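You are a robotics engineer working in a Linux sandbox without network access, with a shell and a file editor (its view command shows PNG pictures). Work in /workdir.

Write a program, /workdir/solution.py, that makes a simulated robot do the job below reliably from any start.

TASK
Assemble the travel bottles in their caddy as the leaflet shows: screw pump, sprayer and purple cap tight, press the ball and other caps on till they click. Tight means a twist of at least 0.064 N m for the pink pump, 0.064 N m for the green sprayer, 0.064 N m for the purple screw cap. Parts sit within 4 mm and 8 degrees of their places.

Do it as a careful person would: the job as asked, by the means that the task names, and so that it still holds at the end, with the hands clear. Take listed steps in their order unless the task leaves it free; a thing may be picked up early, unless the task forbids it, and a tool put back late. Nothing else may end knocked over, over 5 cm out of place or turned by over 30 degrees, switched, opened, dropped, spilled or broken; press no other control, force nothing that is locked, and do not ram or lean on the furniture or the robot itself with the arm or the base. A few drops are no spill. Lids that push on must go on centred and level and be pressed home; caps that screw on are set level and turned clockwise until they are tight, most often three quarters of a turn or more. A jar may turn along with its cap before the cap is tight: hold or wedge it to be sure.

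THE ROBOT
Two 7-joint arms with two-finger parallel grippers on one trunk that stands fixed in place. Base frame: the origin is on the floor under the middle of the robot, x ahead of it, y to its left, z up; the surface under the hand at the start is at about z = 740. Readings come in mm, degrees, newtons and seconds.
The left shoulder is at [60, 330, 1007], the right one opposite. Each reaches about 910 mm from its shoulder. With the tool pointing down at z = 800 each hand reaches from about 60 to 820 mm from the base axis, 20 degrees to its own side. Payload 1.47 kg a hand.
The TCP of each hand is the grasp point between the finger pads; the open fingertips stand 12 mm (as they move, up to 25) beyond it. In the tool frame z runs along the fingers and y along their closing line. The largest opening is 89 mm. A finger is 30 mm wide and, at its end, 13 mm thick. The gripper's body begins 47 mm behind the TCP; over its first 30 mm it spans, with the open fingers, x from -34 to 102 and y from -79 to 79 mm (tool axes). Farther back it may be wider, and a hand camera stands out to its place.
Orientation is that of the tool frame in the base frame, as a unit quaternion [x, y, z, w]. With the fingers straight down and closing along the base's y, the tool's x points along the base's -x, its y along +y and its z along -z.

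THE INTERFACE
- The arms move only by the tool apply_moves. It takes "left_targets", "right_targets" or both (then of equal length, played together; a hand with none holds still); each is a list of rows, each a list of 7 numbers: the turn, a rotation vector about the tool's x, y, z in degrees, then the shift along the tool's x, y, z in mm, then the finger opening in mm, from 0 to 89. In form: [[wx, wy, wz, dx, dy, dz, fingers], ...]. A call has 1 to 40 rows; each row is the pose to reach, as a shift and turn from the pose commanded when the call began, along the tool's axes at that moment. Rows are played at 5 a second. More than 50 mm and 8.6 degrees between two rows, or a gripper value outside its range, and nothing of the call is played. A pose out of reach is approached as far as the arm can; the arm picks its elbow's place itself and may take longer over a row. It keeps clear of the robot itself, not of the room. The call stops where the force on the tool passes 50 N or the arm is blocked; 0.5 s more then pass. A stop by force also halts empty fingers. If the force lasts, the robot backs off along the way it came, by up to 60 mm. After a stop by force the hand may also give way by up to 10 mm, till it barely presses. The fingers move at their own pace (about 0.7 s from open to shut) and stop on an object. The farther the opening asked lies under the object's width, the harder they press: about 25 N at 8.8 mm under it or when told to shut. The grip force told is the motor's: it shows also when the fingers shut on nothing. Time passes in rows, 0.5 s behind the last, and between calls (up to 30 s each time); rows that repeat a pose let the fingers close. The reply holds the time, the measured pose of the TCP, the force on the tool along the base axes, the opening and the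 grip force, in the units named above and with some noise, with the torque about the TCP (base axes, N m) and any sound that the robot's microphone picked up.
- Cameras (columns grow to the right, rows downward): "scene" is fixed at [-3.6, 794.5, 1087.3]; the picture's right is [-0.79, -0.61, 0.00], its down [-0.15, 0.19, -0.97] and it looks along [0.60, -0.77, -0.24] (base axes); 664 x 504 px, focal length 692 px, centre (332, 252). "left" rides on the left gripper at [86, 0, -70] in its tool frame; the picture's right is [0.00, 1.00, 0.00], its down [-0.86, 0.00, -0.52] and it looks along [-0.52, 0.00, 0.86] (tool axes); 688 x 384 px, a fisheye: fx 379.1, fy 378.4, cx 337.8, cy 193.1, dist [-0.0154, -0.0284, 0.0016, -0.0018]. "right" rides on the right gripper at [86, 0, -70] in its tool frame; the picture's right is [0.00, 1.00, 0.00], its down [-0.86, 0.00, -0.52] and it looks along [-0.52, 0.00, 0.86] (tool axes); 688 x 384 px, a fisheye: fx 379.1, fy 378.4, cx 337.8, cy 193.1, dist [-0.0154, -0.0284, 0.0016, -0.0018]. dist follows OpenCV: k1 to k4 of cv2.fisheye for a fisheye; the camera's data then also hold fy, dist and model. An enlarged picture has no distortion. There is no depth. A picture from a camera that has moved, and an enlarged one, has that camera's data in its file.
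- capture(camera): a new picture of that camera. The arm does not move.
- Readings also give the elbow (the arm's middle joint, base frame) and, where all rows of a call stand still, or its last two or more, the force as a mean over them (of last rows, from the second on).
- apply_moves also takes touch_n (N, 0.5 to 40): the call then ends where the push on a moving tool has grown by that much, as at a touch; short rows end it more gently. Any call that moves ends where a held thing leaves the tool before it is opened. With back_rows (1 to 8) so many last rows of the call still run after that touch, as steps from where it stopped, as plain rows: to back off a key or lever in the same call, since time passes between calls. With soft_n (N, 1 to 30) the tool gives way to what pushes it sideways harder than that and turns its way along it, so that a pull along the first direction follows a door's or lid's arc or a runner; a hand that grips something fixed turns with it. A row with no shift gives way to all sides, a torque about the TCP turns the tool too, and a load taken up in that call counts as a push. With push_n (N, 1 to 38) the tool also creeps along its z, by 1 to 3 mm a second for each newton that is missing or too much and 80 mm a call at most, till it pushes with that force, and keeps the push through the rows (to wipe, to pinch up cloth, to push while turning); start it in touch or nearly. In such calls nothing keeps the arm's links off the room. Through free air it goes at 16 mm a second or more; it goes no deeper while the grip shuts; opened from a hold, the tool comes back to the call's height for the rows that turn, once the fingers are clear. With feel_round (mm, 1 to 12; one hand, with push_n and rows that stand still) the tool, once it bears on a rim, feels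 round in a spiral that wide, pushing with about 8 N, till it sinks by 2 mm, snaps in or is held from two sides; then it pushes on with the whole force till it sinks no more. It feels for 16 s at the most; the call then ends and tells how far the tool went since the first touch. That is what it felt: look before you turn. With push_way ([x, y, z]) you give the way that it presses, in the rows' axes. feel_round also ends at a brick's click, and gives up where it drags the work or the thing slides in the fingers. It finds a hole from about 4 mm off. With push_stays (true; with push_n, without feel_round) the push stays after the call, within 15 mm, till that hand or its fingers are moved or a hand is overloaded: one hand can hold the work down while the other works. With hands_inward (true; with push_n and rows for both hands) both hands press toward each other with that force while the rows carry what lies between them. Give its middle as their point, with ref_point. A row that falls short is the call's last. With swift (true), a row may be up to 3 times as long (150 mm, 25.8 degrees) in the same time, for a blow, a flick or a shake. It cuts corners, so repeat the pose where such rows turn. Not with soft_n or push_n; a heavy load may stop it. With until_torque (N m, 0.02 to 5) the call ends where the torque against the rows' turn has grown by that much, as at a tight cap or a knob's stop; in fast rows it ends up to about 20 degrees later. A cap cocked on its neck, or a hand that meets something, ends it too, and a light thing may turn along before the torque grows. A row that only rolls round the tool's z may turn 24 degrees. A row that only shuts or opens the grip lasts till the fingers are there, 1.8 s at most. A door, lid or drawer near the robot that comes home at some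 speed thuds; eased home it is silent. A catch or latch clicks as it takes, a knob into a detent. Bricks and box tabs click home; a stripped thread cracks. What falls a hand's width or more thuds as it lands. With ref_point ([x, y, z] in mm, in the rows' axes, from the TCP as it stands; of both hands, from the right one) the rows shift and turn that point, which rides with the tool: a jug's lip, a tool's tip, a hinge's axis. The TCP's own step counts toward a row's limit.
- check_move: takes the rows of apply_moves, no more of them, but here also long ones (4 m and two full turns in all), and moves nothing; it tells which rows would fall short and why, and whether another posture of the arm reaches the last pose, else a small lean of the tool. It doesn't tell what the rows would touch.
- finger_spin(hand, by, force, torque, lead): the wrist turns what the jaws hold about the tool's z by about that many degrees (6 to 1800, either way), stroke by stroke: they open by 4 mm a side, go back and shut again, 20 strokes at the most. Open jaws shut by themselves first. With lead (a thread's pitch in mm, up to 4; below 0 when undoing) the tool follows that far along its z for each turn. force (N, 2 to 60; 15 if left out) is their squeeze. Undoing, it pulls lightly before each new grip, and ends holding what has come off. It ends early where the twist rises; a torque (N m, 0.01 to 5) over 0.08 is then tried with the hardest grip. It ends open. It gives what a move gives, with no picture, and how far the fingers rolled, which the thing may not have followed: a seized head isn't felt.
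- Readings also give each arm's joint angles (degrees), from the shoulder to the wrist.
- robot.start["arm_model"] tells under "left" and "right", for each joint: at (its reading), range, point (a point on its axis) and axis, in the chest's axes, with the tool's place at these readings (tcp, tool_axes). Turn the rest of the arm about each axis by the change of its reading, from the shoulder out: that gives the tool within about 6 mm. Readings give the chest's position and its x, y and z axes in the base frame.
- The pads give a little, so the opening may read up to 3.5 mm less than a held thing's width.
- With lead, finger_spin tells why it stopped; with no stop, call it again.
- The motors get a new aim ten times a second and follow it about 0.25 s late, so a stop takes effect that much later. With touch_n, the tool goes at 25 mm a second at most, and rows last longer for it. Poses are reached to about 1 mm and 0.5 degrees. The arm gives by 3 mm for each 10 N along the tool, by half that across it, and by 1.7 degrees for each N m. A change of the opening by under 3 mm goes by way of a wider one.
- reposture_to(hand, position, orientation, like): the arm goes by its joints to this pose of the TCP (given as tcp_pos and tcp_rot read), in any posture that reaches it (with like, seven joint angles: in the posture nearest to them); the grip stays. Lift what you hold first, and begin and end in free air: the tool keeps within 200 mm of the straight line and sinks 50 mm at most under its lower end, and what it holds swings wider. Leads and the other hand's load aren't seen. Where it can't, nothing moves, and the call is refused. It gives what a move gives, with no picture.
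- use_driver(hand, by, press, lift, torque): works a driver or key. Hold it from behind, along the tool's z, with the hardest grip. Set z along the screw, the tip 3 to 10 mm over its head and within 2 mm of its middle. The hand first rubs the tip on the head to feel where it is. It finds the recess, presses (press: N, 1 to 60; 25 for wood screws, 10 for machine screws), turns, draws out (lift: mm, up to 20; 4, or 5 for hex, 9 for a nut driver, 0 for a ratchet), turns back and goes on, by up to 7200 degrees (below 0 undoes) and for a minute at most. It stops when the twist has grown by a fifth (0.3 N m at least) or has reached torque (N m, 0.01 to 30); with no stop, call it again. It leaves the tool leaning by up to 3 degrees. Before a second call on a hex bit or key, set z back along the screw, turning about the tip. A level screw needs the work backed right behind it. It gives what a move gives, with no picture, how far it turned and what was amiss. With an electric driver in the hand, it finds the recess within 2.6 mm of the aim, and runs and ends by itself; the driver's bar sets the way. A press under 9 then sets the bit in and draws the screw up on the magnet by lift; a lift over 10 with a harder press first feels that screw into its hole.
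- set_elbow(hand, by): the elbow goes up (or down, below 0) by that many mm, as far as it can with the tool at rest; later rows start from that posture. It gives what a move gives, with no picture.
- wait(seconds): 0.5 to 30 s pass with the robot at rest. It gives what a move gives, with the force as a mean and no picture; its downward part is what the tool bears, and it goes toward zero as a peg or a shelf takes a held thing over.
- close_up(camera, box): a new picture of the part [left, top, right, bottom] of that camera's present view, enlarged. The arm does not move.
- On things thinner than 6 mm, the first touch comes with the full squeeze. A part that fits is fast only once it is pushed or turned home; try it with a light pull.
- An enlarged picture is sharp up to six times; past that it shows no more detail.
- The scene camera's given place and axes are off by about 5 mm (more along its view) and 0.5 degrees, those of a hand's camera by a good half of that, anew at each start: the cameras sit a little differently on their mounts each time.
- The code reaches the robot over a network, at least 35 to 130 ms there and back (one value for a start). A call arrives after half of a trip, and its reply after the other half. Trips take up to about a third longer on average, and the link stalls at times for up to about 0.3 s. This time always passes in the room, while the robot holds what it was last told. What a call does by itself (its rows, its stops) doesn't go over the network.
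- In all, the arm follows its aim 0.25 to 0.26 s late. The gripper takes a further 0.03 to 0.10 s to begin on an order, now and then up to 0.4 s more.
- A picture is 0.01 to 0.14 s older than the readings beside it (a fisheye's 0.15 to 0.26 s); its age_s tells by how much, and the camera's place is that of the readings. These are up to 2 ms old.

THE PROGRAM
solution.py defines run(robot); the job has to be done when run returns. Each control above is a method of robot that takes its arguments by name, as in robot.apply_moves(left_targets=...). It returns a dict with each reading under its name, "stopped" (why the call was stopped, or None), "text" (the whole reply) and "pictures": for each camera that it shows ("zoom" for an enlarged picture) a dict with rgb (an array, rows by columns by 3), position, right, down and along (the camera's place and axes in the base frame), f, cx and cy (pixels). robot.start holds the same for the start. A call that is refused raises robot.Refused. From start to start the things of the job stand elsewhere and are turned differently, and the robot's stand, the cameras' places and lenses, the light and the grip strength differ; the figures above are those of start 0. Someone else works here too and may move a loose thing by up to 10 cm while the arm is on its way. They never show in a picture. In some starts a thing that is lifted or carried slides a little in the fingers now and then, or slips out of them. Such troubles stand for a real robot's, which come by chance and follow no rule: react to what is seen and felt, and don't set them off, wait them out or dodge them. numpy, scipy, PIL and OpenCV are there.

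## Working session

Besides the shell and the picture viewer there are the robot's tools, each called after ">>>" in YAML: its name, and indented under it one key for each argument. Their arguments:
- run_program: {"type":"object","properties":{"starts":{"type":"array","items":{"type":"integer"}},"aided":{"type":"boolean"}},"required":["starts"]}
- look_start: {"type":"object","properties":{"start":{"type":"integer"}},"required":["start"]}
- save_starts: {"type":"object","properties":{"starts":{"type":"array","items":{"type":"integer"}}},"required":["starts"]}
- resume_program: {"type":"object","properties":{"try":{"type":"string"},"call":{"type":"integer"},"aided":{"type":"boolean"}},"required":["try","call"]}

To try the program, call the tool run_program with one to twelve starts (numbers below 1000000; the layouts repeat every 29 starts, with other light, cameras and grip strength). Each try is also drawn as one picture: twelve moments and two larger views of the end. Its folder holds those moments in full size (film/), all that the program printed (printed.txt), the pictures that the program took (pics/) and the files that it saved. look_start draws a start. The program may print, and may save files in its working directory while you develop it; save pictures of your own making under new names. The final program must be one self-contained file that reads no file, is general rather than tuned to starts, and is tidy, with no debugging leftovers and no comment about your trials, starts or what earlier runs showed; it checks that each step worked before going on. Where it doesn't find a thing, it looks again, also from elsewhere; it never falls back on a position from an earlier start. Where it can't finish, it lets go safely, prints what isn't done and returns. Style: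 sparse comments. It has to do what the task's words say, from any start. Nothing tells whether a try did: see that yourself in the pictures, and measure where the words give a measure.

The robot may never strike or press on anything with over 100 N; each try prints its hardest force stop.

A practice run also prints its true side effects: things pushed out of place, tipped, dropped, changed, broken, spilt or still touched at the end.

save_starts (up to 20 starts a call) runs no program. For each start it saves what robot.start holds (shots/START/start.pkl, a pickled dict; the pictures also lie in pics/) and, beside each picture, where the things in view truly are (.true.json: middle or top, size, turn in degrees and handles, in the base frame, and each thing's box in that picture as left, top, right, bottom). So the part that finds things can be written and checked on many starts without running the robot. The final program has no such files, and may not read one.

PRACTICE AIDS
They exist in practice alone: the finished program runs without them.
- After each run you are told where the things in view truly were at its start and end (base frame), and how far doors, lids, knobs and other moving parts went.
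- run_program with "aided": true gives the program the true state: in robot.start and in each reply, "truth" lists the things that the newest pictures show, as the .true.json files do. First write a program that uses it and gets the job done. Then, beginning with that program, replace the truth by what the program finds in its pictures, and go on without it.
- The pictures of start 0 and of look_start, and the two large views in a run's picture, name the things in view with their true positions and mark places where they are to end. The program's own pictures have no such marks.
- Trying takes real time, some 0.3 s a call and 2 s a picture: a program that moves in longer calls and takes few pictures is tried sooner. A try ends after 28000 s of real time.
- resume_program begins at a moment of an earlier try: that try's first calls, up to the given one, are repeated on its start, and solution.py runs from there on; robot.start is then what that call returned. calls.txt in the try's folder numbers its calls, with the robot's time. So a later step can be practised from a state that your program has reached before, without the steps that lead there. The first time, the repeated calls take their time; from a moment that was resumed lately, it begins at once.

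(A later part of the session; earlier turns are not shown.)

```bash
cd /workdir/dev; sed -n 401,900p p7_job.py; cat devwrap.py
```

```text
        raise Trouble(f'no place to put the {arm.part.name} down')

    def relay(self, part, onward):
        """Moves a part to a handier place on the board, if there is a way."""
        for limit, held in itertools.product(COMFORT * np.array([0.6, 1.0, 1.5, 3.0]), part.variants()):
            holds = Holds.of(held)
            firsts = {arm: [self.taking(arm, held, holds)] for arm in self.arms}
            while cheapest(holds, list(firsts.values()), limit):
                place, chain = self.best_shelf(part, held, holds, firsts, onward) or (None, None)
                if not place:
                    break
                found = cheapest(holds, [chain], limit + COMFORT)
                if found:
                    self.put_down(self.take(part, found), place)
                    return True
                del firsts[chain[0].arm]
        return False

    def study(self, part, arm=None):
        arm = arm or min(self.arms, key=lambda a: np.linalg.norm(part.p - a.shoulder))
        self.scene.check_loose(self.examine(arm, part, part.point(part.corners)), part)

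    def free(self, part):
        """Moves a neighbour that keeps the fingers from a part."""
        holds = Holds.of(part)

        def takeable(*without):
            return cheapest(holds, [[self.taking(arm, part, holds, *without)] for arm in self.arms], COMFORT, False)

        near = [p for p in self.scene.loose() if p is not part and p.p is not None and p.kind != 'ball']
        near.sort(key=lambda p: np.linalg.norm(p.centre - part.centre))
        for other in [] if takeable() else near[:3]:
            if takeable(other):
                self.study(other)
                if self.relay(other, False):
                    return True
        return False

    def fetch(self, todo):
        """Takes up one of the parts, or makes that easier."""
        scene = self.scene
        seen = [part for part in todo if part.p is not None]
        if not seen:
            raise Trouble(f'the {todo[0].name} is not in sight')
        seen.sort(key=lambda p: self.setbacks[p] + abs(p.axis[2]).round() / 2)
        plans = ((part, self.plan(part, confirm=False)) for part in seen)
        part, found = next((pair for pair in plans if pair[1]), (seen[0], None))
        self.current = part
        self.study(part, found and found[2][0].arm)
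        if scene.sits(part, scene.foot(part.cup)):
            part.R = np.eye(3)
            scene.mounted.append(part)
            return
        found = self.plan(part)
        if not found and (self.relay(part, True) or self.free(part)):
            self.setbacks[part] += 0.5
            return
        found = found or self.plan(part, np.inf)
        if not found:
            raise Trouble(f'no way to bring the {part.name} to its place')
        self.put_on(part, found)

    # The caddy

    def shortfall(self, p, R):
        """For places of the caddy: by how much its cups are too near the board's edge or too far for the arms."""
        cups = p[:, None] + np.array(list(CUPS.values()))[:, None] * R[:, None, :, 0]
        spare = np.max([ARM_REACH - arm.stretch(cups + 150.0 * UP, DOWN_TOOL) for arm in self.arms], 0)
        return (np.maximum(12 - self.scene.inset(cups), 0) + np.maximum(14 - spare, 0)).max(1)

    def steady_caddy(self):
        """Slides the caddy a little, so that it cannot tip over the board's edge when pressed, and is in reach."""
        scene, caddy = self.scene, self.scene.caddy
        shifts = lattice(36, 4)
        shifts = shifts[np.linalg.norm(self.dragged + shifts + CREEP, axis=1) < 41]
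        shifts, turns = (np.array(c) for c in zip(*itertools.product(shifts, range(-24, 25, 4))))
        now = self.shortfall(caddy.p[None], caddy.R[None])[0]
        cost = self.shortfall(caddy.p + shifts, yawed(turns) @ caddy.R) + np.hypot(*shifts.T[:2]) / 12 + abs(turns) / 10
        steps, rim = np.linspace(0, 1, 6), shell((-92, 92), (-28, 28), (8, 8.1), 8)
        others = scene.things(caddy, *scene.mounted)
        for k in [k for k in np.argsort(cost)[:2000] if cost[k] < now - 3]:
            places = [caddy.at(caddy.p + t * shifts[k], yawed(t * turns[k]) @ caddy.R) for t in steps]
            room = scene.room(rim, *(np.array(c) for c in zip(*[(c.p, c.R) for c in places])), others)
            if room.min() > min(room[0], 6.0) - 0.5 and self.drag(places):
                return True
        return False

    def drag(self, places):
        """Pinches a cup and draws the caddy through the places, if the hand has room."""
        scene, caddy, options = self.scene, self.scene.caddy, []
        for arm, x, flip in [(arm, x, flip) for arm in self.arms for x in CUPS.values() for flip in (0.0, 180.0)]:
            grip = np.array([x, 0.0, 18.0 + fingertip(42.0)])
            p, R = np.array([c.point(grip) for c in places]), attitude([bearing(c.R[:, 0]) + flip for c in places])
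            if scene.room(hand_points(caddy.spread), p, R, scene.things(caddy)).min() > 2.5:
                options.append((strain(arm, p + 50.0 * UP, R).max() + abs(x) / 100, arm, grip, p, R))
        cost, arm, grip, p, R = min(options, key=lambda option: option[0], default=[np.inf] * 5)
        if np.isinf(cost):
            return False
        arm.opening = caddy.spread
        self.travel(arm, p[0] + 70.0 * UP, R[0])
        scene.check_caddy([arm.look(caddy.point(caddy.corners))])
        self.close_on(arm, caddy, caddy.point(grip), R[0])
        yaw = bearing(arm.pose()[1][:, 0])
        arm.play([(q - p[0] + arm.aim_p + UP, M) for q, M in zip(p, R)], touch_n=12.0)
        turned = yawed(bearing(arm.pose()[1][:, 0]) - yaw) @ caddy.R
        shift = (arm.pose()[0] - turned @ grip - caddy.p) * [1, 1, 0]
        self.dragged += shift
        scene.shift_caddy(caddy.p + shift, turned)
        arm.grip(caddy.spread)
        arm.go(arm.aim_p + 70.0 * UP, step=25.0)
        scene.check_caddy([arm.look(caddy.point(caddy.corners))])
        return True

    # Fastening

    def top_grip(self, part):
        """Where the tool, pointing down, holds a part that has been put on."""
        return part.p + (max(part.grip[1] - 18.0, 2.5) + fingertip(2 * part.radius)) * UP

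    def surroundings(self, part):
        return self.scene.foot(part.cup) + lattice(20, 20, (20.0, 110.0))

    def free_turn(self, arm, part, p, opening):
        """The widest clockwise sweep of the wrist over a part: its first bearing and its size."""
        yaws = arm.outward(p) + np.arange(135.0, -136.0, -22.5)
        room = self.scene.room(hand_points(opening), np.tile(p - 6.0 * UP, (len(yaws), 1)), attitude(yaws),
                               self.scene.things(*self.scene.stack(part.cup)))
        labels, count = ndimage.label(room > 3.0)
        if not count:
            raise Trouble(f'no room over the {part.name}')
        free = yaws[labels == np.bincount(labels[labels > 0]).argmax()]
        size = min(np.ptp(free), 225.0)
        return free.mean() + size / 2, size

    def handiest(self, p):
        return min(self.arms, key=lambda arm: arm.stretch(p, DOWN_TOOL))

    def fasten(self, part):
        self.current, arm = part, self.handiest(part.p)
        arm.opening = part.spread
        if part.screws or not part.engaged:
            self.scene.check_mounted(self.examine(arm, part, self.surroundings(part)), part)
        if part.screws:
            self.screw(arm, part)
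        elif part.kind != 'bottle' and not part.engaged:
            self.press(arm, part)
        self.finished.append(part)

    def press(self, arm, part):
        """Presses a part home with the shut fingertips."""
        top = part.p + (part.corners[:, 2].max() + 3.0 + fingertip(0.0)) * UP
        yaw, size = self.free_turn(arm, part, top, 10)
        arm.opening, self.clicked = 0.0, False
        self.travel(arm, top + 25.0 * UP, attitude(yaw - size / 2))
        arm.steer(top + 2.0 * UP, touch_n=3.0)
        arm.push(4.0, 10)
        arm.push(8.0 if part.kind == 'ball' else PRESS + 6.0, 12)
        arm.go(arm.aim_p + 45.0 * UP, step=25.0)
        arm.grip(part.spread)
        part.engaged |= self.clicked
        height = self.scene.check_mounted([arm.look(self.surroundings(part))], part)
        if not part.engaged and height > part.home + 1.5:
            raise Trouble(f'the {part.name} did not click')

    def stroke(self, arm, part, degrees, step):
        """Turns clockwise under pressure; returns how far, and whether the twist stopped it."""
        arm.push(SCREW_PUSH, 5)
        p, R = arm.pose()
        cut = arm.play(arm.rolled(degrees, step), push_n=SCREW_PUSH, until_torque=TIGHT)
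        turned = (bearing(R[:, 0]) - bearing(arm.pose()[1][:, 0]) + 20.0) % 360.0 - 20.0
        sunk = np.clip(p[2] - arm.pose()[0][2], 0.0, abs(turned) / 90.0)
        part.p, part.engaged = part.p - sunk * UP, part.engaged or sunk > 0.8
        return turned, bool(cut) and 'torque' in cut

    def screw(self, arm, part):
        """Screws a part on till the twist stops a quick stroke and then a slow one."""
        yaw, size = self.free_turn(arm, part, self.top_grip(part), part.spread)
        self.travel(arm, self.top_grip(part) + 45.0 * UP, attitude(yaw))
        stopped = tight = False
        for _ in range(10):
            self.close_on(arm, part, self.top_grip(part), attitude(yaw))
            axle, used = arm.pose()[0], 0.0
            while used < size - 30.0 and not tight:
                turned, cut = self.stroke(arm, part, *((30.0, 3.0) if stopped else (size - used, 15.0)))
                used, stopped, tight = used + max(turned, 5.0), cut, cut and stopped
            self.let_go(arm, part, axle)
            views = [arm.look(self.surroundings(part))]
            arm.go(R=attitude(yaw - (size if used < size / 2 else 0.0) / 2))
            self.scene.check_caddy([*views, arm.look(self.surroundings(part))], part.cup, [part])
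            if tight and part.p[2] > self.scene.foot(part.cup)[2] + part.home + 3.5:
                self.back_off(arm, part, yaw - size, size)
                raise Trouble(f'the {part.name} has jammed')
            if tight:
                arm.go(arm.aim_p + 20.0 * UP)
                return
            arm.go(R=attitude(yaw))
        raise Trouble(f'the {part.name} does not get tight')

    def back_off(self, arm, part, yaw, degrees):
        """Undoes a part that has jammed short of home, so that it can sit level again."""
        arm.go(R=attitude(yaw))
        self.close_on(arm, part, self.top_grip(part), attitude(yaw))
        arm.push(SCREW_PUSH, 5)
        arm.play(arm.rolled(-degrees, 15.0), push_n=SCREW_PUSH)
        self.let_go(arm, part, self.top_grip(part))

    def let_go(self, arm, part, axle):
        arm.steer(np.array([*axle[:2], arm.pose()[0][2] + 1.0]))
        arm.grip(part.spread)
        arm.go(arm.aim_p + 30.0 * UP, step=15.0)

    # The whole job

    def withdraw(self):
        """After a setback: the hands let go of what they do not carry, and rise."""
        for arm in self.arms:
            if arm.part and not arm.grips(arm.load) and arm.reading('width') < 2.5:
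                arm.part = arm.load = None
            if not arm.part and arm.opening < arm.reading('width') + 1.0:
                arm.grip(min(max(arm.reading('width') + 10.0, 25.0), 89.0))
            self.rise(arm)

    def advance(self, todo):
        """Does the next thing towards having the parts of a step fast."""
        carrier = next((arm for arm in self.arms if arm.part), None)
        resting = [part for part in todo if part in self.scene.mounted]
        if carrier:
            self.shelve(carrier)
        elif self.unsure:
            survey = self.first_survey if self.scene.rack.p is None else self.survey
            survey((0.0, -50.0, 50.0)[int(sum(self.setbacks.values())) % 3])
        elif resting:
            self.fasten(resting[0])
        else:
            self.fetch(todo)

    def inspect(self):
        """A last look at the top of each bottle."""
        scene = self.scene
        points = scene.caddy.point(shell((-80, 80), (-20, 20), (0, 110), 200))
        views = self.examine(self.handiest(scene.caddy.p), scene.caddy, points + 40.0 * UP)
        for cup in CUPS:
            self.current = part = scene.stack(cup)[-1]
            self.finished.remove(part)
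            if scene.check_mounted(views, part) > part.home + 3.0:
                raise Trouble(f'the {part.name} is not home')
            self.finished.append(part)

    def work(self):
        while max(self.setbacks.values(), default=0) < PATIENCE:
            steps = [[part for part in step if part not in self.finished] for step in self.scene.steps]
            try:
                if not any(steps):
                    return self.inspect()
                if self.current is self.scene.caddy and not self.unsure and self.steady_caddy():
                    self.steady_caddy()
                self.advance(next(filter(None, steps)))
            except (Trouble, self.robot.Refused) as trouble:
                print(f'Setback: {trouble}.')
                self.setbacks[self.current] += 1
                self.unsure = True
                self.withdraw()

    def leave(self):
        self.withdraw()
        for arm in self.arms if self.scene.rack.p is not None else ():
            if arm.part:
                self.shelve(arm)
            self.park(arm)


def run(robot):
    job = Job(robot)
    for task in (job.work, job.leave):
        try:
            task()
        except (Trouble, robot.Refused) as trouble:
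            print(f'Stopped: {trouble}.')
    missing = [part.name for part in job.scene.parts if part not in job.finished]
    print(f'Not done: {", ".join(missing)}.' if missing else 'All parts are in place and fast.')


# ======== development only ========
import pickle as _pk, time as _t, traceback as _tb, json as _js
np.set_printoptions(precision=1, suppress=True, linewidth=200)
_L = open('log.txt', 'w', buffering=1); _S = dict(depth=0, n=0, truth={}, views=[], quiet=0)
_TN = {'pink bottle': 'pink travel bottle', 'green bottle': 'green travel bottle', 'purple bottle': 'purple travel bottle', 'roller ball': 'white roller ball', 'green cap': 'green bottle cap', 'pink cap': 'pink bottle cap', 'caddy': 'white bottle caddy', 'rack': 'wooden pump rack', 'board': 'blue felt board'}
def LOG(*a): print(' ' * _S['depth'] + ' '.join(str(x) for x in a), file=_L)
def _short(x):
    if isinstance(x, Thing): return x.name
    if isinstance(x, Arm): return x.side
    if isinstance(x, (float, np.floating)): return '%.2f' % x
    if isinstance(x, np.ndarray): return str(x) if x.shape == (3,) else ('yaw%.0f/lean%.0f' % (yaw_and_lean(x)[0], angle(x[:, 2], -UP)) if x.shape == (3, 3) else '')
    if isinstance(x, (list, tuple)): return '(' + ','.join(_short(v) for v in x[:4]) + ')'
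    if isinstance(x, Stances): return x.arm.side
    if isinstance(x, View): return 'v%d' % x.n
    return str(x)[:60] if isinstance(x, (int, str, bool, np.integer, np.bool_)) or x is None else ''
def _trace(cls, names):
    for name in names:
        if not hasattr(cls, name): continue
        def wrap_(f, name=name):
            def g(self, *a, **k):
                LOG('>', name, *[_short(x) for x in a]); _S['depth'] += 1; t = _t.process_time()
                if name in ('find_parts', 'find_furniture', 'find_board', 'find_rack_'): _S['quiet'] += 1
                try:
                    r = f(self, *a, **k)
                    if r is not None or _t.process_time() - t > 1: LOG('=', name, _short(r), 'cpu %.1f' % (_t.process_time() - t))
                    return r
                except Trouble as e:
                    if not getattr(e, 'told', 0): e.told = 1; LOG('!! TROUBLE', e); print('TROUBLE', _S['n'], e)
                    raise
                finally:
                    _S['depth'] -= 1
                    if name in ('find_parts', 'find_furniture', 'find_board', 'find_rack_'): _S['quiet'] -= 1
                    if name == 'find_parts':
                        for q in self.things(): LOG('   found', q.name, _where(q))
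            return g
        setattr(cls, name, wrap_(getattr(cls, name)))
_trace(Job, [n for n in vars(Job) if not n.startswith('_') and n not in 'call follow clear_path low_ways high_ways mouth together parking park travel make_room taking seating shortfall handiest top_grip surroundings balance work advance'.split()])
_trace(Scene, 'find_parts find_furniture find_board find_caddy check_caddy check_mounted check_loose'.split())
def _where(q):
    s = 'p%s tilt %.1f az %.0f' % (q.p, angle(q.axis, UP), bearing(q.axis) if angle(q.axis, UP) > 3 else bearing(q.R[:, 0]))
    t = _S['truth'].get(_TN.get(q.name, q.name))
    if t and q.name not in ('board','leaflet','basket','shirt'):
        z = {'caddy': 14, 'rack': 32, 'roller ball': 10.5}.get(q.name, 38 if 'bottle' in q.name else (q.corners[:, 2].min() + q.corners[:, 2].max()) / 2)
        s += ' ERR%s truetilt %s' % (q.point([0, 0, z]) - t['centre'], t['tilt'])
    return s
_fit = fit
def fit(thing, views, *a, **k):
    c = thing.centre; r = _fit(thing, views, *a, **k)
    if not _S['quiet']:
        LOG('fit', thing.name, [v.n for v in views], 'like %.2f' % r, 'moved', thing.centre - c, _where(thing))
        others = k.get('others', a[3] if len(a) > 3 else ())
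        for v in views:
            if v.dist is None: v.marks.append(v.project(thing.outline(v, others)[0]).astype(np.float16))
    return r
_vi = View.__init__
def _view(self, arm, picture):
    _vi(self, arm, picture); self.n = _S['n']; self.marks = []
    _S['views'].append(dict(n=self.n, side=arm.side, pose=arm.pose(), width=arm.reading('width'), marks=self.marks, truth=dict(_S['truth']),
                            pic={k: v for k, v in picture.items() if k != 'rgb'}))
View.__init__ = _view
class _Robot:
    def __init__(s, robot):
        s.robot, s.start, s.Refused = robot, robot.start, robot.Refused
    def __getattr__(s, name):
        def f(**k):
            _S['n'] += 1
            try: r = getattr(s.robot, name)(**k)
            except s.Refused as e: LOG('#%d' % _S['n'], name, 'REFUSED', e); raise
            for t in r.get('truth') or []: _S['truth'][t['name']] = t
            extra = [l[:260] for l in r['text'].split('\n') if l and not l.startswith(('left_', 'right_', 'chest', 'time', 'left joints', 'right joints'))]
            sides = [h for h in ('left', 'right') if h + '_targets' in k]
            opts = {a: v for a, v in k.items() if 'targets' not in a and a != 'push_way'}
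            if name == 'check_move':
                if 'fall short' in r['text']: LOG('#%d' % _S['n'], 'check', extra)
            elif sides:
                h = sides[0]
                LOG('#%d' % _S['n'], h[0], len(k[h + '_targets']), opts or '', 't%.0f' % r['time'], np.array(r[h + '_tcp_pos']), 'F', np.array(r[h + '_contact_force']), 'Tz', r[h + '_ft_torque'][2],
                    'w', r[h + '_width'], 'g', r[h + '_gripper_force'], 'j', np.array(r[h + '_joint angles']).round().astype(int), extra or '')
            elif name == 'reposture_to': LOG('#%d' % _S['n'], 'REPOSTURE', k['hand'], 't%.0f' % r['time'], np.array(r[k['hand'] + '_tcp_pos']), np.array(r[k['hand'] + '_joint angles']).round().astype(int), r[k['hand'] + '_elbow'], extra)
            elif name == 'set_elbow': LOG('#%d' % _S['n'], 'ELBOW', k['hand'], r[k['hand'] + '_elbow'], np.array(r[k['hand'] + '_joint angles']).round().astype(int), [e for e in extra if 'out of reach' not in e])
            elif name not in ('wait', 'capture', 'close_up') or 'heard' in r['text']: LOG('#%d' % _S['n'], name, opts, extra)
            return r
        return f
_run = run
_ji = Job.__init__
def _job(self, robot): _ji(self, robot); _S['job'] = self
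Job.__init__ = _job
def run(robot):
    t = _t.time()
    try: _run(_Robot(robot))
    except Exception: LOG(_tb.format_exc()); print(_tb.format_exc()[-600:])
    j = _S['job']
    _pk.dump(dict(views=_S['views'], mounts={a.side: (a.mount, a.cast) for a in j.arms}, things={t.name: (t.p, t.R) for t in [j.scene.board, *j.scene.things()]}), open('meta.pkl', 'wb'))
    print('finished', len(j.finished), 'calls', _S['n'], 'sim', j.reply.get('time'), 'cpu %.0f' % _t.process_time())
```

>>> run_program:
  starts: [283,286,289,237,279,285]
  aided: true

```text
start 283: the program ran to its end; ended at 883 s after 718 calls; force stops 0; side effects: none; picture: runs/034_start283/film.png
truly, at the start (base frame, mm): white bottle caddy middle [458.0, 79.0, 762.0], turned -92.0 degrees; pink travel bottle middle [632.0, 252.0, 786.0], turned -60.0 degrees; green travel bottle middle [376.0, 94.0, 786.0], turned 75.0 degrees; purple travel bottle middle [365.0, 325.0, 786.0], turned 37.0 degrees; pink pump middle [666.0, 187.0, 754.0], turned -165.0 degrees; pink bottle cap middle [350.0, 5.0, 762.0], turned 132.0 degrees; green sprayer middle [528.0, 58.0, 761.0], turned 38.0 degrees; green bottle cap middle [491.0, 217.0, 761.0], turned -5.0 degrees; white roller ball middle [569.0, -10.0, 769.0], turned -92.0 degrees; purple screw cap middle [358.0, -148.0, 763.0], turned -81.0 degrees; wooden pump rack middle [566.0, -86.0, 780.0], turned -92.0 degrees; blue felt board middle [488.0, 78.0, 744.0], turned -92.0 degrees; folded lilac t-shirt middle [519.0, -434.0, 769.0], turned -89.0 degrees; folded lilac t-shirt middle [536.0, -429.0, 749.0], turned -91.0 degrees; lilac t-shirt middle [597.0, 548.0, 788.0]; white washing basket middle [575.0, 540.0, 785.0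], turned -180.0 degrees
truly, at the end (base frame, mm): white bottle caddy middle [473.0, 75.0, 762.0], turned -93.0 degrees; pink travel bottle middle [476.0, 135.0, 790.0], turned -80.0 degrees; green travel bottle middle [473.0, 75.0, 790.0], turned 66.0 degrees; purple travel bottle middle [470.0, 16.0, 790.0], turned -19.0 degrees; pink pump middle [476.0, 135.0, 810.0], turned -88.0 degrees; pink bottle cap middle [476.0, 135.0, 847.0], turned -174.0 degrees; green sprayer middle [473.0, 75.0, 809.0], turned 42.0 degrees; green bottle cap middle [473.0, 75.0, 846.0], turned -21.0 degrees; white roller ball middle [470.0, 16.0, 832.0], turned -83.0 degrees; purple screw cap middle [470.0, 16.0, 832.0], turned -100.0 degrees; folded lilac t-shirt middle [519.0, -434.0, 769.0], turned -89.0 degrees; lilac t-shirt middle [597.0, 548.0, 788.0]; white washing basket middle [575.0, 540.0, 785.0], turned -180.0 degrees; folded lilac t-shirt middle [536.0, -429.0, 749.0], turned -91.0 degrees
All parts are in place and fast.
finished 9 calls 718 sim 882.5 cpu 106

start 286: the program ran to its end; ended at 1296 s after 924 calls; force stops 0; side effects: none; picture: runs/034_start286/film.png
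truly, at the start (base frame, mm): white bottle caddy middle [656.0, 20.0, 762.0], turned 175.0 degrees; pink travel bottle middle [473.0, 237.0, 786.0], turned -129.0 degrees; green travel bottle middle [582.0, 174.0, 786.0], turned -142.0 degrees; purple travel bottle middle [639.0, 242.0, 786.0], turned -53.0 degrees; pink pump middle [591.0, 95.0, 762.0], turned -174.0 degrees; pink bottle cap middle [496.0, -305.0, 762.0], turned -107.0 degrees; green sprayer middle [637.0, -227.0, 767.0], turned 95.0 degrees; green bottle cap middle [424.0, -261.0, 753.0], turned -97.0 degrees; white roller ball middle [680.0, -122.0, 769.0], turned -90.0 degrees; purple screw cap middle [761.0, -61.0, 752.0], turned 85.0 degrees; wooden pump rack middle [680.0, -198.0, 780.0], turned -90.0 degrees; blue felt board middle [595.0, -37.0, 744.0], turned -90.0 degrees
truly, at the end (base frame, mm): white bottle caddy middle [635.0, 40.0, 762.0], turned 174.0 degrees; pink travel bottle middle [695.0, 35.0, 790.0], turned -148.0 degrees; green travel bottle middle [635.0, 41.0, 790.0], turned -156.0 degrees; purple travel bottle middle [574.0, 47.0, 790.0], turned -79.0 degrees; pink pump middle [695.0, 35.0, 810.0], turned 123.0 degrees; pink bottle cap middle [695.0, 35.0, 847.0], turned -95.0 degrees; green sprayer middle [635.0, 41.0, 809.0], turned 0.0 degrees; green bottle cap middle [635.0, 41.0, 846.0], turned -64.0 degrees; purple screw cap middle [574.0, 47.0, 832.0], turned 114.0 degrees; folded lilac t-shirt middle [619.0, -534.0, 769.0], turned -89.0 degrees; white washing basket middle [675.0, 440.0, 785.0], turned -180.0 degrees; lilac t-shirt middle [697.0, 448.0, 788.0]
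TROUBLE 528 the purple screw cap is not where it was
Setback: the purple screw cap is not where it was.
TROUBLE 809 the green cap met something on its way down
Setback: the green cap met something on its way down.
All parts are in place and fast.
finished 9 calls 924 sim 1295.9 cpu 152

start 289: the program ran to its end; ended at 974 s after 740 calls; force stops 0; side effects: none; picture: runs/034_start289/film.png
truly, at the start (base frame, mm): white bottle caddy middle [489.0, 80.0, 762.0], turned -51.0 degrees; pink travel bottle middle [543.0, 219.0, 786.0], turned -161.0 degrees; green travel bottle middle [579.0, 368.0, 778.0], turned -120.0 degrees; purple travel bottle middle [559.0, 283.0, 786.0], turned -162.0 degrees; pink pump middle [710.0, 148.0, 761.0], turned -47.0 degrees; pink bottle cap middle [530.0, -57.0, 762.0], turned -90.0 degrees; green sprayer middle [654.0, 103.0, 761.0], turned 75.0 degrees; green bottle cap middle [681.0, -253.0, 753.0], turned 174.0 degrees; white roller ball middle [670.0, -25.0, 769.0], turned -90.0 degrees; purple screw cap middle [424.0, -39.0, 752.0], turned 87.0 degrees; wooden pump rack middle [670.0, -101.0, 780.0], turned -90.0 degrees; blue felt board middle [585.0, 60.0, 744.0], turned -90.0 degrees
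truly, at the end (base frame, mm): white bottle caddy middle [508.0, 76.0, 762.0], turned -51.0 degrees; pink travel bottle middle [470.0, 123.0, 790.0], turned 150.0 degrees; green travel bottle middle [509.0, 77.0, 790.0], turned 142.0 degrees; purple travel bottle middle [545.0, 30.0, 790.0], turned 168.0 degrees; pink pump middle [470.0, 123.0, 810.0], turned -80.0 degrees; pink bottle cap middle [470.0, 123.0, 847.0], turned -93.0 degrees; green sprayer middle [509.0, 77.0, 809.0], turned 54.0 degrees; green bottle cap middle [509.0, 77.0, 846.0], turned 144.0 degrees; purple screw cap middle [545.0, 30.0, 832.0], turned -30.0 degrees
TROUBLE 654 the green bottle is not in its cup
Setback: the green bottle is not in its cup.
All parts are in place and fast.
finished 9 calls 740 sim 973.7 cpu 94

start 237: the program ran to its end; ended at 936 s after 737 calls; force stops 0; side effects: none; picture: runs/034_start237/film.png
truly, at the start (base frame, mm): white bottle caddy middle [466.0, -82.0, 762.0], turned -92.0 degrees; pink travel bottle middle [599.0, 13.0, 786.0], turned -96.0 degrees; green travel bottle middle [412.0, 165.0, 786.0], turned 141.0 degrees; purple travel bottle middle [376.0, -158.0, 786.0], turned 163.0 degrees; pink pump middle [537.0, -257.0, 761.0], turned -176.0 degrees; pink bottle cap middle [310.0, -52.0, 754.0], turned 91.0 degrees; green sprayer middle [402.0, -69.0, 761.0], turned 131.0 degrees; green bottle cap middle [617.0, -61.0, 761.0], turned 11.0 degrees; white roller ball middle [578.0, -172.0, 769.0], turned -92.0 degrees; purple screw cap middle [405.0, -381.0, 752.0], turned 177.0 degrees; wooden pump rack middle [576.0, -247.0, 780.0], turned -92.0 degrees; blue felt board middle [496.0, -84.0, 744.0],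 turned -92.0 degrees; travel bottle leaflet middle [804.0, -125.0, 873.0], turned -82.0 degrees; lilac t-shirt middle [597.0, 398.0, 788.0]; white washing basket middle [575.0, 390.0, 785.0], turned -180.0 degrees; folded lilac t-shirt middle [519.0, -584.0, 769.0], turned -89.0 degrees
truly, at the end (base frame, mm): white bottle caddy middle [482.0, -76.0, 762.0], turned -92.0 degrees; pink travel bottle middle [485.0, -16.0, 790.0], turned -110.0 degrees; green travel bottle middle [482.0, -76.0, 790.0], turned 114.0 degrees; purple travel bottle middle [479.0, -136.0, 790.0], turned 165.0 degrees; pink pump middle [485.0, -16.0, 810.0], turned -103.0 degrees; pink bottle cap middle [485.0, -16.0, 847.0], turned 94.0 degrees; green sprayer middle [482.0, -76.0, 809.0], turned -22.0 degrees; green bottle cap middle [482.0, -76.0, 846.0], turned 2.0 degrees; white roller ball middle [479.0, -136.0, 832.0], turned -119.0 degrees; purple screw cap middle [479.0, -136.0, 832.0], turned 53.0 degrees; lilac t-shirt middle [597.0, 398.0, 788.0]; white washing basket middle [575.0, 390.0, 785.0], turned -180.0 degrees; folded lilac t-shirt middle [519.0, -584.0, 769.0], turned -89.0 degrees; folded lilac t-shirt middle [536.0, -579.0, 749.0], turned -91.0 degrees
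All parts are in place and fast.
finished 9 calls 737 sim 935.5 cpu 99

start 279: the program ran to its end; ended at 920 s after 726 calls; force stops 0; side effects: none; picture: runs/034_start279/film.png
truly, at the start (base frame, mm): white bottle caddy middle [357.0, 14.0, 762.0], turned -14.0 degrees; pink travel bottle middle [620.0, 166.0, 757.0], turned -91.0 degrees; green travel bottle middle [489.0, 228.0, 786.0], turned 72.0 degrees; purple travel bottle middle [438.0, 165.0, 786.0], turned -132.0 degrees; pink pump middle [574.0, -10.0, 754.0], turned 81.0 degrees; pink bottle cap middle [610.0, 45.0, 754.0], turned -69.0 degrees; green sprayer middle [637.0, -198.0, 758.0], turned 17.0 degrees; green bottle cap middle [514.0, 65.0, 761.0], turned -144.0 degrees; white roller ball middle [520.0, -25.0, 769.0], turned -90.0 degrees; purple screw cap middle [411.0, -132.0, 763.0], turned -25.0 degrees; wooden pump rack middle [520.0, -100.0, 780.0], turned -90.0 degrees; blue felt board middle [435.0, 60.0, 744.0], turned -90.0 degrees; travel bottle leaflet middle [751.0, -18.0, 873.0], turned -92.0 degrees; folded lilac t-shirt middle [469.0, -434.0, 769.0], turned -89.0 degrees; folded lilac t-shirt middle [486.0, -429.0, 749.0], turned -91.0 degrees
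truly, at the end (base frame, mm): white bottle caddy middle [375.0, 11.0, 762.0], turned -13.0 degrees; pink travel bottle middle [316.0, 24.0, 790.0], turned 130.0 degrees; green travel bottle middle [375.0, 11.0, 790.0], turned 38.0 degrees; purple travel bottle middle [433.0, -3.0, 790.0], turned -154.0 degrees; pink pump middle [316.0, 24.0, 810.0], turned -157.0 degrees; pink bottle cap middle [316.0, 24.0, 847.0], turned -32.0 degrees; green sprayer middle [375.0, 11.0, 809.0], turned 121.0 degrees; green bottle cap middle [375.0, 11.0, 846.0], turned -153.0 degrees; white roller ball middle [433.0, -3.0, 832.0], turned -99.0 degrees; purple screw cap middle [433.0, -3.0, 832.0], turned -61.0 degrees; lilac t-shirt middle [547.0, 548.0, 788.0]; white washing basket middle [525.0, 540.0, 785.0], turned -180.0 degrees; folded lilac t-shirt middle [469.0, -434.0, 769.0], turned -89.0 degrees; folded lilac t-shirt middle [486.0, -429.0, 749.0], turned -91.0 degrees
All parts are in place and fast.
finished 9 calls 726 sim 919.6 cpu 118

start 285: the program ran to its end; ended at 1430 s after 1111 calls; force stops 0; side effects: none; picture: runs/034_start285/film.png
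truly, at the start (base frame, mm): white bottle caddy middle [515.0, -9.0, 762.0], turned 98.0 degrees; pink travel bottle middle [700.0, -20.0, 786.0], turned 0.0 degrees; green travel bottle middle [659.0, 105.0, 786.0], turned 112.0 degrees; purple travel bottle middle [627.0, 20.0, 786.0], turned 107.0 degrees; pink pump middle [756.0, -140.0, 752.0], turned 86.0 degrees; pink bottle cap middle [549.0, -300.0, 762.0], turned -113.0 degrees; green sprayer middle [458.0, -237.0, 766.0], turned -115.0 degrees; green bottle cap middle [598.0, -365.0, 761.0], turned 37.0 degrees; white roller ball middle [670.0, -175.0, 769.0], turned -90.0 degrees; purple screw cap middle [430.0, -79.0, 755.0], turned -20.0 degrees; wooden pump rack middle [670.0, -250.0, 780.0], turned -90.0 degrees; blue felt board middle [585.0, -90.0, 744.0], turned -90.0 degrees; white washing basket middle [675.0, 390.0, 785.0], turned -180.0 degrees; lilac t-shirt middle [697.0, 398.0, 788.0]
truly, at the end (base frame, mm): white bottle caddy middle [528.0, -5.0, 762.0], turned 97.0 degrees; pink travel bottle middle [535.0, -64.0, 790.0], turned 4.0 degrees; green travel bottle middle [528.0, -5.0, 790.0], turned 94.0 degrees; purple travel bottle middle [519.0, 55.0, 790.0], turned 104.0 degrees; pink pump middle [535.0, -64.0, 810.0], turned 128.0 degrees; pink bottle cap middle [535.0, -64.0, 847.0], turned -73.0 degrees; green sprayer middle [528.0, -5.0, 809.0], turned 168.0 degrees; green bottle cap middle [528.0, -5.0, 846.0], turned 60.0 degrees; white roller ball middle [519.0, 55.0, 832.0], turned -95.0 degrees; purple screw cap middle [519.0, 55.0, 832.0], turned -89.0 degrees; white washing basket middle [675.0, 390.0, 785.0], turned -180.0 degrees; lilac t-shirt middle [697.0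, 398.0, 788.0]; folded lilac t-shirt middle [619.0, -584.0, 769.0], turned -89.0 degrees; folded lilac t-shirt middle [636.0, -579.0, 749.0], turned -91.0 degrees
TROUBLE 84 the pink bottle does not sit right
Setback: the pink bottle does not sit right.
All parts are in place and fast.
finished 9 calls 1111 sim 1429.8 cpu 188
```

```bash
cd /workdir/dev; grep -n "TROUBLE" ../runs/033_start282/log.txt; n=$(grep -n "TROUBLE" ../runs/033_start282/log.txt | head -1 | cut -d: -f1); sed -n "$((n-45)),$((n+3))p" ../runs/033_start282/log.txt | cut -c1-260
```

```text
962:   !! TROUBLE the green cap does not sit right
   fit caddy [642, 646] like 0.56 moved [0.4 0.1 0. ] p[426.7   1.4 747. ] tilt 0.0 az 176 ERR[-0.3 -0.6 -1. ] truetilt 0
   fit green bottle [642, 646] like 0.60 moved [-0.5 -0.6  0. ] p[426.2   1.7 751. ] tilt 0.0 az 0 ERR[-0.8 -0.3 -1. ] truetilt 0
  > take green cap (1.72,36,(left,left))
   > route left [ 317.4 -287.9  831.9] yaw-67/lean0
    #648 l 11  t848 [ 315.4 -286.7  832.6] F [-0.1 -1.7  0.4] Tz 0.01 w 35.1 g 0.1 j [ 48  52  33  68 -28  67  13] 
   > check_loose (v650) green cap
    fit green cap [650] like 0.46 moved [ 0.1 -0.1 -0. ] p[ 317.5 -288.   739.8] tilt 0.0 az 1 ERR[-0.5  1.  -0.2] truetilt 0
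   #651 l 1  t850 [ 318.4 -287.7  803.8] F [ 0.1  0.8 -1. ] Tz 0.02 w 35.1 g 0.1 j [ 48  55  32  69 -28  64  14] 
   > close_on left green cap [ 317.5 -288.   776.9] yaw-67/lean0
    #652 l 1 {'touch_n': 4.0} t852 [ 317.  -288.3  775.6] F [-0.1  0.5  0.1] Tz 0.02 w 35.1 g 0.1 j [ 47  58  33  69 -31  62  15] 
    #653 l 1  t853 [ 317.  -288.3  775.5] F [0.6 0.  0.5] Tz 0.04 w 25.0 g 27.7 j [ 47  58  32  69 -31  62  15] 
   #654 l 1  t854 [ 317.  -287.9  781.8] F [0.5 0.3 0.3] Tz 0.01 w 25.0 g 27.5 j [ 47  57  33  69 -31  62  15] 
   > way_out left [ 0.  0. 25.]
    = way_out (([ 317.5 -288.7  794.9],yaw-67/lean0),([ 317.5 -288.7  807.4],yaw-67/lean0)) cpu 0.1
   #655 l 2 {'touch_n': 2.5} t856 [ 316.9 -289.2  807.3] F [0.4 0.2 0.9] Tz 0.02 w 25.0 g 27.9 j [ 47  55  33  68 -30  65  14] 
   = take left cpu 0.3
  > bring left green cap 35.00 
   #656 ELBOW left [169.9, 97.7, 1156.0] [62 50  8 70 -7 61  4] []
   #658 ELBOW left [172.5, 100.4, 1153.9] [62 50  8 70 -7 61  4] []
   > route left [426.2   1.6 906.2] yaw-42/lean0
    #660 l 20  t863 [424.2  -0.1 906.8] F [0.3 0.7 0.6] Tz 0.0 w 25.0 g 28.0 j [ 42   8   1 118   0  54   0] 
   > check_load left v662
    fit green cap [662] like 0.51 moved [ 0.1  0.1 -0.1] p[424.3   0.  871. ] tilt 0.2 az 138 ERR[-0.8  1.   0. ] truetilt 0
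    fit green cap [662] like 0.51 moved [-0.   0.   0.7] p[424.1   0.1 870.8] tilt 0.2 az 138 ERR[-0.9  1.1 -0.2] truetilt 0
   = bring v662 cpu 0.3
  > check_caddy (v642,v646,v662) green
   fit caddy [642, 646, 662] like 0.56 moved [0.1 0.2 0. ] p[426.8   1.7 747. ] tilt 0.0 az 176 ERR[-0.2 -0.3 -1. ] truetilt 0
   fit green bottle [642, 646, 662] like 0.59 moved [-0.  -0.2  0. ] p[426.3   1.7 751. ] tilt 0.0 az -0 ERR[-0.7 -0.3 -1. ] truetilt 0
  > insert left green cap
   #663 l 1  t866 [426.8   2.6 907. ] F [-0.1 -0.1 -0.3] Tz 0.0 w 25.0 g 27.6 j [ 41   8   1 118   0  54   0] 
   > thread left [426.3   1.7 879. ]
    #664 l 2  t867 [426.6   2.4 906.9] F [-0.5  0.7 -0.4] Tz 0.02 w 25.0 g 27.8 j [ 41   8   1 118   0  54   0] 
    #665 l 1 {'touch_n': 3.0} t869 [426.8   1.1 879.3] F [ 0.   0.5 -0.5] Tz -0.03 w 25.0 g 28.0 j [ 41  10   1 120   0  50   0] 
    = thread [426.3   1.7 879. ] cpu 0.0
   #666 l 2  t870 [426.4   2.  879.4] F [ 0.   0.6 -0.7] Tz 0.0 w 25.0 g 27.9 j [ 41  10   1 120   0  50   0] 
   #667 l 17 {'push_n': 4.0} t874 [427.    2.1 869.7] F [-0.1  1.3  3.4] Tz 0.0 w 25.0 g 27.7 j [ 41  11   1 120   0  49   0] 
  #668 l 12 {'push_n': 16.0} t877 [429.   -0.3 868.4] F [-2.   1.8 17.4] Tz 0.01 w 25.0 g 28.1 j [ 41  11   1 120   0  48   0] ['heard: snap']
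  > release left green cap
   #669 l 1  t879 [428.8  -0.1 868.8] F [-0.3  0.  -0.8] Tz 0.0 w 34.8 g 0.1 j [ 41  11   1 120   0  48   0] 
   #670 l 3  t880 [427.8   1.6 908.4] F [ 0.  -0.6 -0.8] Tz 0.03 w 34.8 g 0.1 j [ 40   8   1 117   0  55   0] 
  > check_mounted (v672) green cap
   > check_caddy (v672) green (green cap)
    fit caddy [672] like 0.56 moved [-0.1  0.6  0. ] p[426.7   2.2 747. ] tilt 0.0 az 176 ERR[-1.3  1.2 -1. ] truetilt 0
    fit green bottle [672] like 0.45 moved [ 0.4  0.2 -0. ] p[426.6   2.5 751. ] tilt 0.0 az -0 ERR[-0.4  0.5 -1. ] truetilt 0
   fit green cap [672] like 0.36 moved [  0.    0.1 -11. ] p[426.7   2.5 822.5] tilt 0.3 az -0 ERR[ -0.3   0.5 -10.5] truetilt 0
   !! TROUBLE the green cap does not sit right
> withdraw
 #673 l 1  t883 [428.    1.6 908.2] F [ 0.2  0.4 -0.4] Tz 0.02 w 44.8 g 0.0 j [ 40   8   1 117   0  55   0] 
 > rise left
```

```bash
cd /workdir/dev; for s in 286 289 285; do f=../runs/034_start$s/log.txt; for n in $(grep -n "TROUBLE" $f | cut -d: -f1); do echo "=== $s line $n"; sed -n "$((n-22)),$((n))p" $f | cut -c1-200; done; done
```

```text
=== 286 line 773
> fetch (purple screw cap)
 > plan purple screw cap
 > study purple screw cap None
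  > examine right purple screw cap 
   > route right [752.3 -92.  877.9] yaw-2/lean15
    #514 r 11  t702 [752.3 -92.6 876.4] F [ 0.5 -0.1 -0.3] Tz -0.01 w 25.4 g 0.0 j [13 54  6 55  8 62 14] 
   #517 ELBOW right [317.6, -263.7, 1140.6] [13 54  6 55  8 62 14] []
   > route right [680.2 -94.  844.3] yaw111/lean45
    #519 r 11  t708 [679.8 -95.  841.6] F [ 0.1 -0.5 -1.3] Tz 0.04 w 25.4 g 0.0 j [ 26  33 -10 118 -22 -17 -67] 
   = examine (v516,v521) cpu 0.2
  > check_loose (v516,v521) purple screw cap
   fit purple screw cap [516, 521] like 0.40 moved [-1.2 -0.9  2.1] p[744.9 -60.5 755.9] tilt 95.5 az -5 ERR[-0.7 -0.8  2.4] truetilt 90
   fit purple screw cap [516, 521] like 0.39 moved [0.3 0.2 0. ] p[745.1 -60.3 752.3] tilt 90.0 az -5 ERR[-0.4 -0.6  0.3] truetilt 90
 > plan purple screw cap
 > relay purple screw cap True
  > best_shelf purple screw cap purple screw cap   True
   = best_shelf (purple screw cap,(right,right)) cpu 12.4
  > take purple screw cap (1.79,1158,(right,right))
   > route right [751.3 -60.8 828.2] yaw-5/lean20
    #526 r 10  t726 [751.6 -61.1 824.9] F [-0.2  0.1 -0.4] Tz -0.03 w 35.1 g 0.0 j [ 43  56 -31  69  21  43  20] 
   > check_loose (v528) purple screw cap
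    fit purple screw cap [528] like 0.24 moved [-0.1  1.1 -0. ] p[745.  -59.  752.3] tilt 90.0 az -6 ERR[-0.6  0.4  0.3] truetilt 90
    !! TROUBLE the purple screw cap is not where it was
=== 286 line 1181
    fit green cap [794] like 0.18 moved [0.1 0.4 0.6] p[634.6  44.1 871.8] tilt 0.3 az -102 ERR[0.5 0.1 0.8] truetilt 70
   = bring v794 cpu 0.5
  > check_caddy (v775,v779,v794) green
   fit caddy [775, 779, 794] like 0.51 moved [-0.3  0.  -0. ] p[635.2  41.1 747.7] tilt 0.0 az 174 ERR[ 0.2  1.1 -0.3] truetilt 0
   fit green bottle [775, 779, 794] like 0.53 moved [-0.1 -0.1  0. ] p[634.6  41.7 751.7] tilt 0.0 az -0 ERR[ 0.6  0.7 -0.3] truetilt 0
  > insert left green cap
   #795 l 1  t1120 [637.9  55.4 903.9] F [-0.2 -0.2  0.5] Tz 0.01 w 24.9 g 27.7 j [-3 37 24 85 25 60 82] 
   > thread left [637.3  55.  876.7]
    #796 l 1 {'touch_n': 3.0} t1121 [637.2  54.9 888.1] F [0.2 0.3 1. ] Tz -0.02 w 24.9 g 28.0 j [-3 38 24 86 25 58 81] ["stopped in row 1 (left hand): the force on the tool changed by as much as was 
    #797 l 1  t1122 [637.2  55.1 892.7] F [-0.3 -0.5 -0.3] Tz 0.01 w 24.9 g 28.0 j [-3 38 24 86 25 58 81] 
    #798 l 2  t1123 [637.5  56.3 892.5] F [0.2 0.4 0.4] Tz 0.01 w 24.9 g 27.8 j [-3 38 24 86 25 58 81] 
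    #799 l 1 {'touch_n': 3.0} t1124 [637.7  55.6 888.2] F [-1.2 -0.5  1.6] Tz 0.01 w 24.9 g 28.0 j [-3 38 24 86 25 58 81] ["stopped in row 1 (left hand): the force on the tool changed by as much as wa
    #800 l 1  t1125 [637.6  55.8 892.5] F [-0.8 -0.6 -0.6] Tz -0.04 w 24.9 g 28.2 j [-3 38 24 86 25 58 81] 
    #801 l 2  t1126 [637.7  53.5 893.4] F [-0.1 -0.6  0.4] Tz 0.0 w 24.9 g 27.4 j [-3 38 24 86 25 58 82] 
    #802 l 1 {'touch_n': 3.0} t1128 [638.   53.9 887.5] F [-0.9  1.   1.3] Tz -0.01 w 24.9 g 27.6 j [-2 38 23 86 25 58 81] ["stopped in row 1 (left hand): the force on the tool changed by as much as w
    #803 l 1  t1129 [637.5  54.3 891.3] F [-0.3  0.1  0. ] Tz 0.03 w 24.9 g 28.0 j [-3 38 23 86 25 58 81] 
    #804 l 2  t1130 [639.   54.6 893.1] F [-0.5  0.6 -0.6] Tz 0.02 w 24.9 g 27.6 j [-3 38 23 85 25 59 81] 
    #805 l 1 {'touch_n': 3.0} t1131 [637.7  54.4 887.6] F [ 0.7 -0.1  1.1] Tz -0.05 w 24.9 g 28.8 j [-2 38 23 86 25 58 81] ["stopped in row 1 (left hand): the force on the tool changed by as much as w
    #806 l 1  t1132 [638.7  54.5 893.2] F [ 0.3 -1.2  0.2] Tz 0.0 w 24.9 g 28.0 j [-2 38 23 85 25 59 81] 
    #807 l 2  t1133 [635.1  54.7 892. ] F [ 0.5 -0.4 -0.3] Tz 0.0 w 24.9 g 27.8 j [-3 37 23 86 25 58 81] 
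    #808 l 1 {'touch_n': 3.0} t1134 [636.1  55.3 887.7] F [-0.5 -0.7  0.2] Tz -0.03 w 24.9 g 27.8 j [-3 38 23 86 25 58 81] ["stopped in row 1 (left hand): the force on the tool changed by as much as w
    #809 l 1  t1135 [635.9  55.4 892.5] F [ 1.2 -0.2 -0.5] Tz -0.01 w 24.9 g 28.4 j [-3 37 23 86 25 58 81] 
    !! TROUBLE the green cap met something on its way down
=== 289 line 949
   > check_load right v645
    fit green cap [645] like 0.62 moved [ 0.8  0.7 -0.1] p[506.2  79.  869.5] tilt 0.2 az -48 ERR[ 0.2  1.  -0.5] truetilt 0
    fit green cap [645] like 0.61 moved [ 0.3 -0.1 -0.1] p[506.5  79.  869.5] tilt 0.1 az -48 ERR[ 0.5  1.  -0.5] truetilt 0
   = bring v645 cpu 0.4
  > check_caddy (v627,v631,v645) green
   fit caddy [627, 631, 645] like 0.51 moved [-0.1  0.9 -0. ] p[506.6  77.1 747.5] tilt 0.0 az -51 ERR[-0.4  1.1 -0.5] truetilt 0
   fit green bottle [627, 631, 645] like 0.52 moved [-0.1 -0.  -0. ] p[506.2  77.3 751.5] tilt 0.0 az -0 ERR[-0.8  1.3 -0.5] truetilt 0
  > insert right green cap
   #646 r 1  t849 [491.7  92.9 894.1] F [ 0.4 -0.1  0.3] Tz -0.01 w 24.5 g 27.2 j [ 67  45  -7  76 -46  85 -56] 
   > thread right [491.8  93.1 868.3]
    #647 r 1 {'touch_n': 3.0} t850 [491.9  93.1 866.9] F [ 0.3 -0.8  0.2] Tz 0.01 w 24.5 g 26.3 j [ 66  47  -6  76 -47  83 -54] 
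    = thread [491.8  93.1 868.3] cpu 0.0
   #648 r 2  t852 [491.9  93.4 868.2] F [-0.1 -1.3  0.4] Tz 0.02 w 24.5 g 26.8 j [ 66  47  -6  76 -47  83 -54] 
   #649 r 17 {'push_n': 4.0} t856 [492.2  93.1 858.6] F [ 0.7 -0.5  3.3] Tz 0.01 w 24.5 g 27.1 j [ 66  48  -6  77 -47  83 -53] 
  #650 r 12 {'push_n': 16.0} t859 [493.4  94.4 857. ] F [-1.9 -1.1 15.7] Tz -0.04 w 24.5 g 26.9 j [ 67  49  -7  76 -47  83 -52] ['heard: snap']
  > release right green cap
   #651 r 1  t860 [492.9  94.3 857.3] F [-0.1  0.2 -0.9] Tz 0.01 w 35.0 g 0.0 j [ 67  49  -7  76 -47  83 -52] 
   #652 r 3  t862 [492.2  92.5 897.4] F [ 0.   0.1 -0.1] Tz 0.01 w 35.0 g 0.0 j [ 67  44  -6  76 -47  85 -56] 
  > check_mounted (v654) green cap
   > check_caddy (v654) green (green cap)
    fit caddy [654] like 0.42 moved [ 1.8 -2.  -0. ] p[508.4  75.2 747.5] tilt 0.0 az -52 ERR[ 0.4 -1.9 -0.5] truetilt 0
    fit green bottle [654] like 0.20 moved [ 0.8  1.4 -0. ] p[508.7  76.7 751.5] tilt 0.0 az 0 ERR[ 0.7 -0.3 -0.5] truetilt 0
    !! TROUBLE the green bottle is not in its cup
=== 285 line 115
  > check_caddy (v51,v55,v70) pink
   fit caddy [51, 55, 70] like 0.55 moved [-1.3  0.7  0. ] p[515.2  -9.6 747.6] tilt 0.0 az 98 ERR[ 0.2 -0.6 -0.4] truetilt 0
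  > insert right pink bottle
   #71 r 1  t88 [516.4 -73.2 851.7] F [ 0.9  0.3 -0.3] Tz -0.01 w 34.2 g 28.7 j [ 15  10  14 133  -7  17   6] 
   > thread right [516.6 -72.2 837.5]
    #72 r 2  t89 [515.6 -72.3 853. ] F [ 0.1  0.3 -0.4] Tz 0.0 w 34.2 g 27.5 j [ 15  10  14 133  -7  17   6] 
    #73 r 2  t90 [516.8 -72.3 851.5] F [ 0.  -0.4 -0.4] Tz 0.0 w 34.2 g 27.8 j [ 15  10  14 133  -7  17   6] 
    #74 r 1 {'touch_n': 3.0} t92 [517.1 -71.7 838.3] F [ 0.8 -0.9  0.5] Tz 0.01 w 34.2 g 27.8 j [ 16  12  13 133  -9  15   7] 
    = thread [516.6 -72.2 837.5] cpu 0.0
   #75 r 2  t93 [516.9 -71.7 838.1] F [ 0.4  0.3 -0.6] Tz 0.01 w 34.2 g 27.3 j [ 16  12  13 134  -9  15   7] 
   #76 r 2  t94 [516.2 -72.5 837.1] F [-0.7  0.  -0.4] Tz 0.0 w 34.2 g 28.3 j [ 16  12  13 134  -9  15   7] 
   #77 r 2  t95 [517.5 -72.5 837.1] F [0.3 0.4 0.2] Tz 0.03 w 34.2 g 28.2 j [ 16  12  13 133  -9  15   7] 
   #78 r 2  t96 [517.4 -72.4 837.8] F [-0.5 -0.1  0.2] Tz 0.0 w 34.2 g 27.7 j [ 16  12  13 133  -9  15   7] 
   #79 r 2  t97 [517.4 -72.5 837.7] F [ 0.2 -0.5  0.5] Tz -0.01 w 34.2 g 27.7 j [ 16  12  13 133  -9  15   7] 
   #80 r 35 {'push_n': 4.0} t104 [517.5 -71.4 809.7] F [-0.4  0.4  3.1] Tz -0.02 w 34.2 g 28.8 j [ 18  16  10 134 -12  10  10] 
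  > release right pink bottle
   #81 r 1  t106 [516.9 -72.2 807.6] F [ 0.2  0.8 -0.2] Tz 0.02 w 43.4 g 0.1 j [ 18  17  10 134 -13  10  10] 
   #82 r 3  t107 [516.1 -70.8 857.2] F [-0.7  0.   0. ] Tz 0.0 w 43.4 g 0.1 j [ 15  10  14 133  -7  18   6] 
  > check_mounted (v84) pink bottle
   > check_caddy (v84) pink (pink bottle)
    fit caddy [84] like 0.58 moved [ 0.   0.5 -0. ] p[515.2  -9.  747.6] tilt 0.0 az 98 ERR[ 0.2 -0.  -0.4] truetilt 0
   fit pink bottle [84] like 0.51 moved [ 0.1 -0.1 -4.6] p[525.2 -67.1 747. ] tilt 3.0 az -148 ERR[-0.5 -0.2 -5. ] truetilt 0
   !! TROUBLE the pink bottle does not sit right
```

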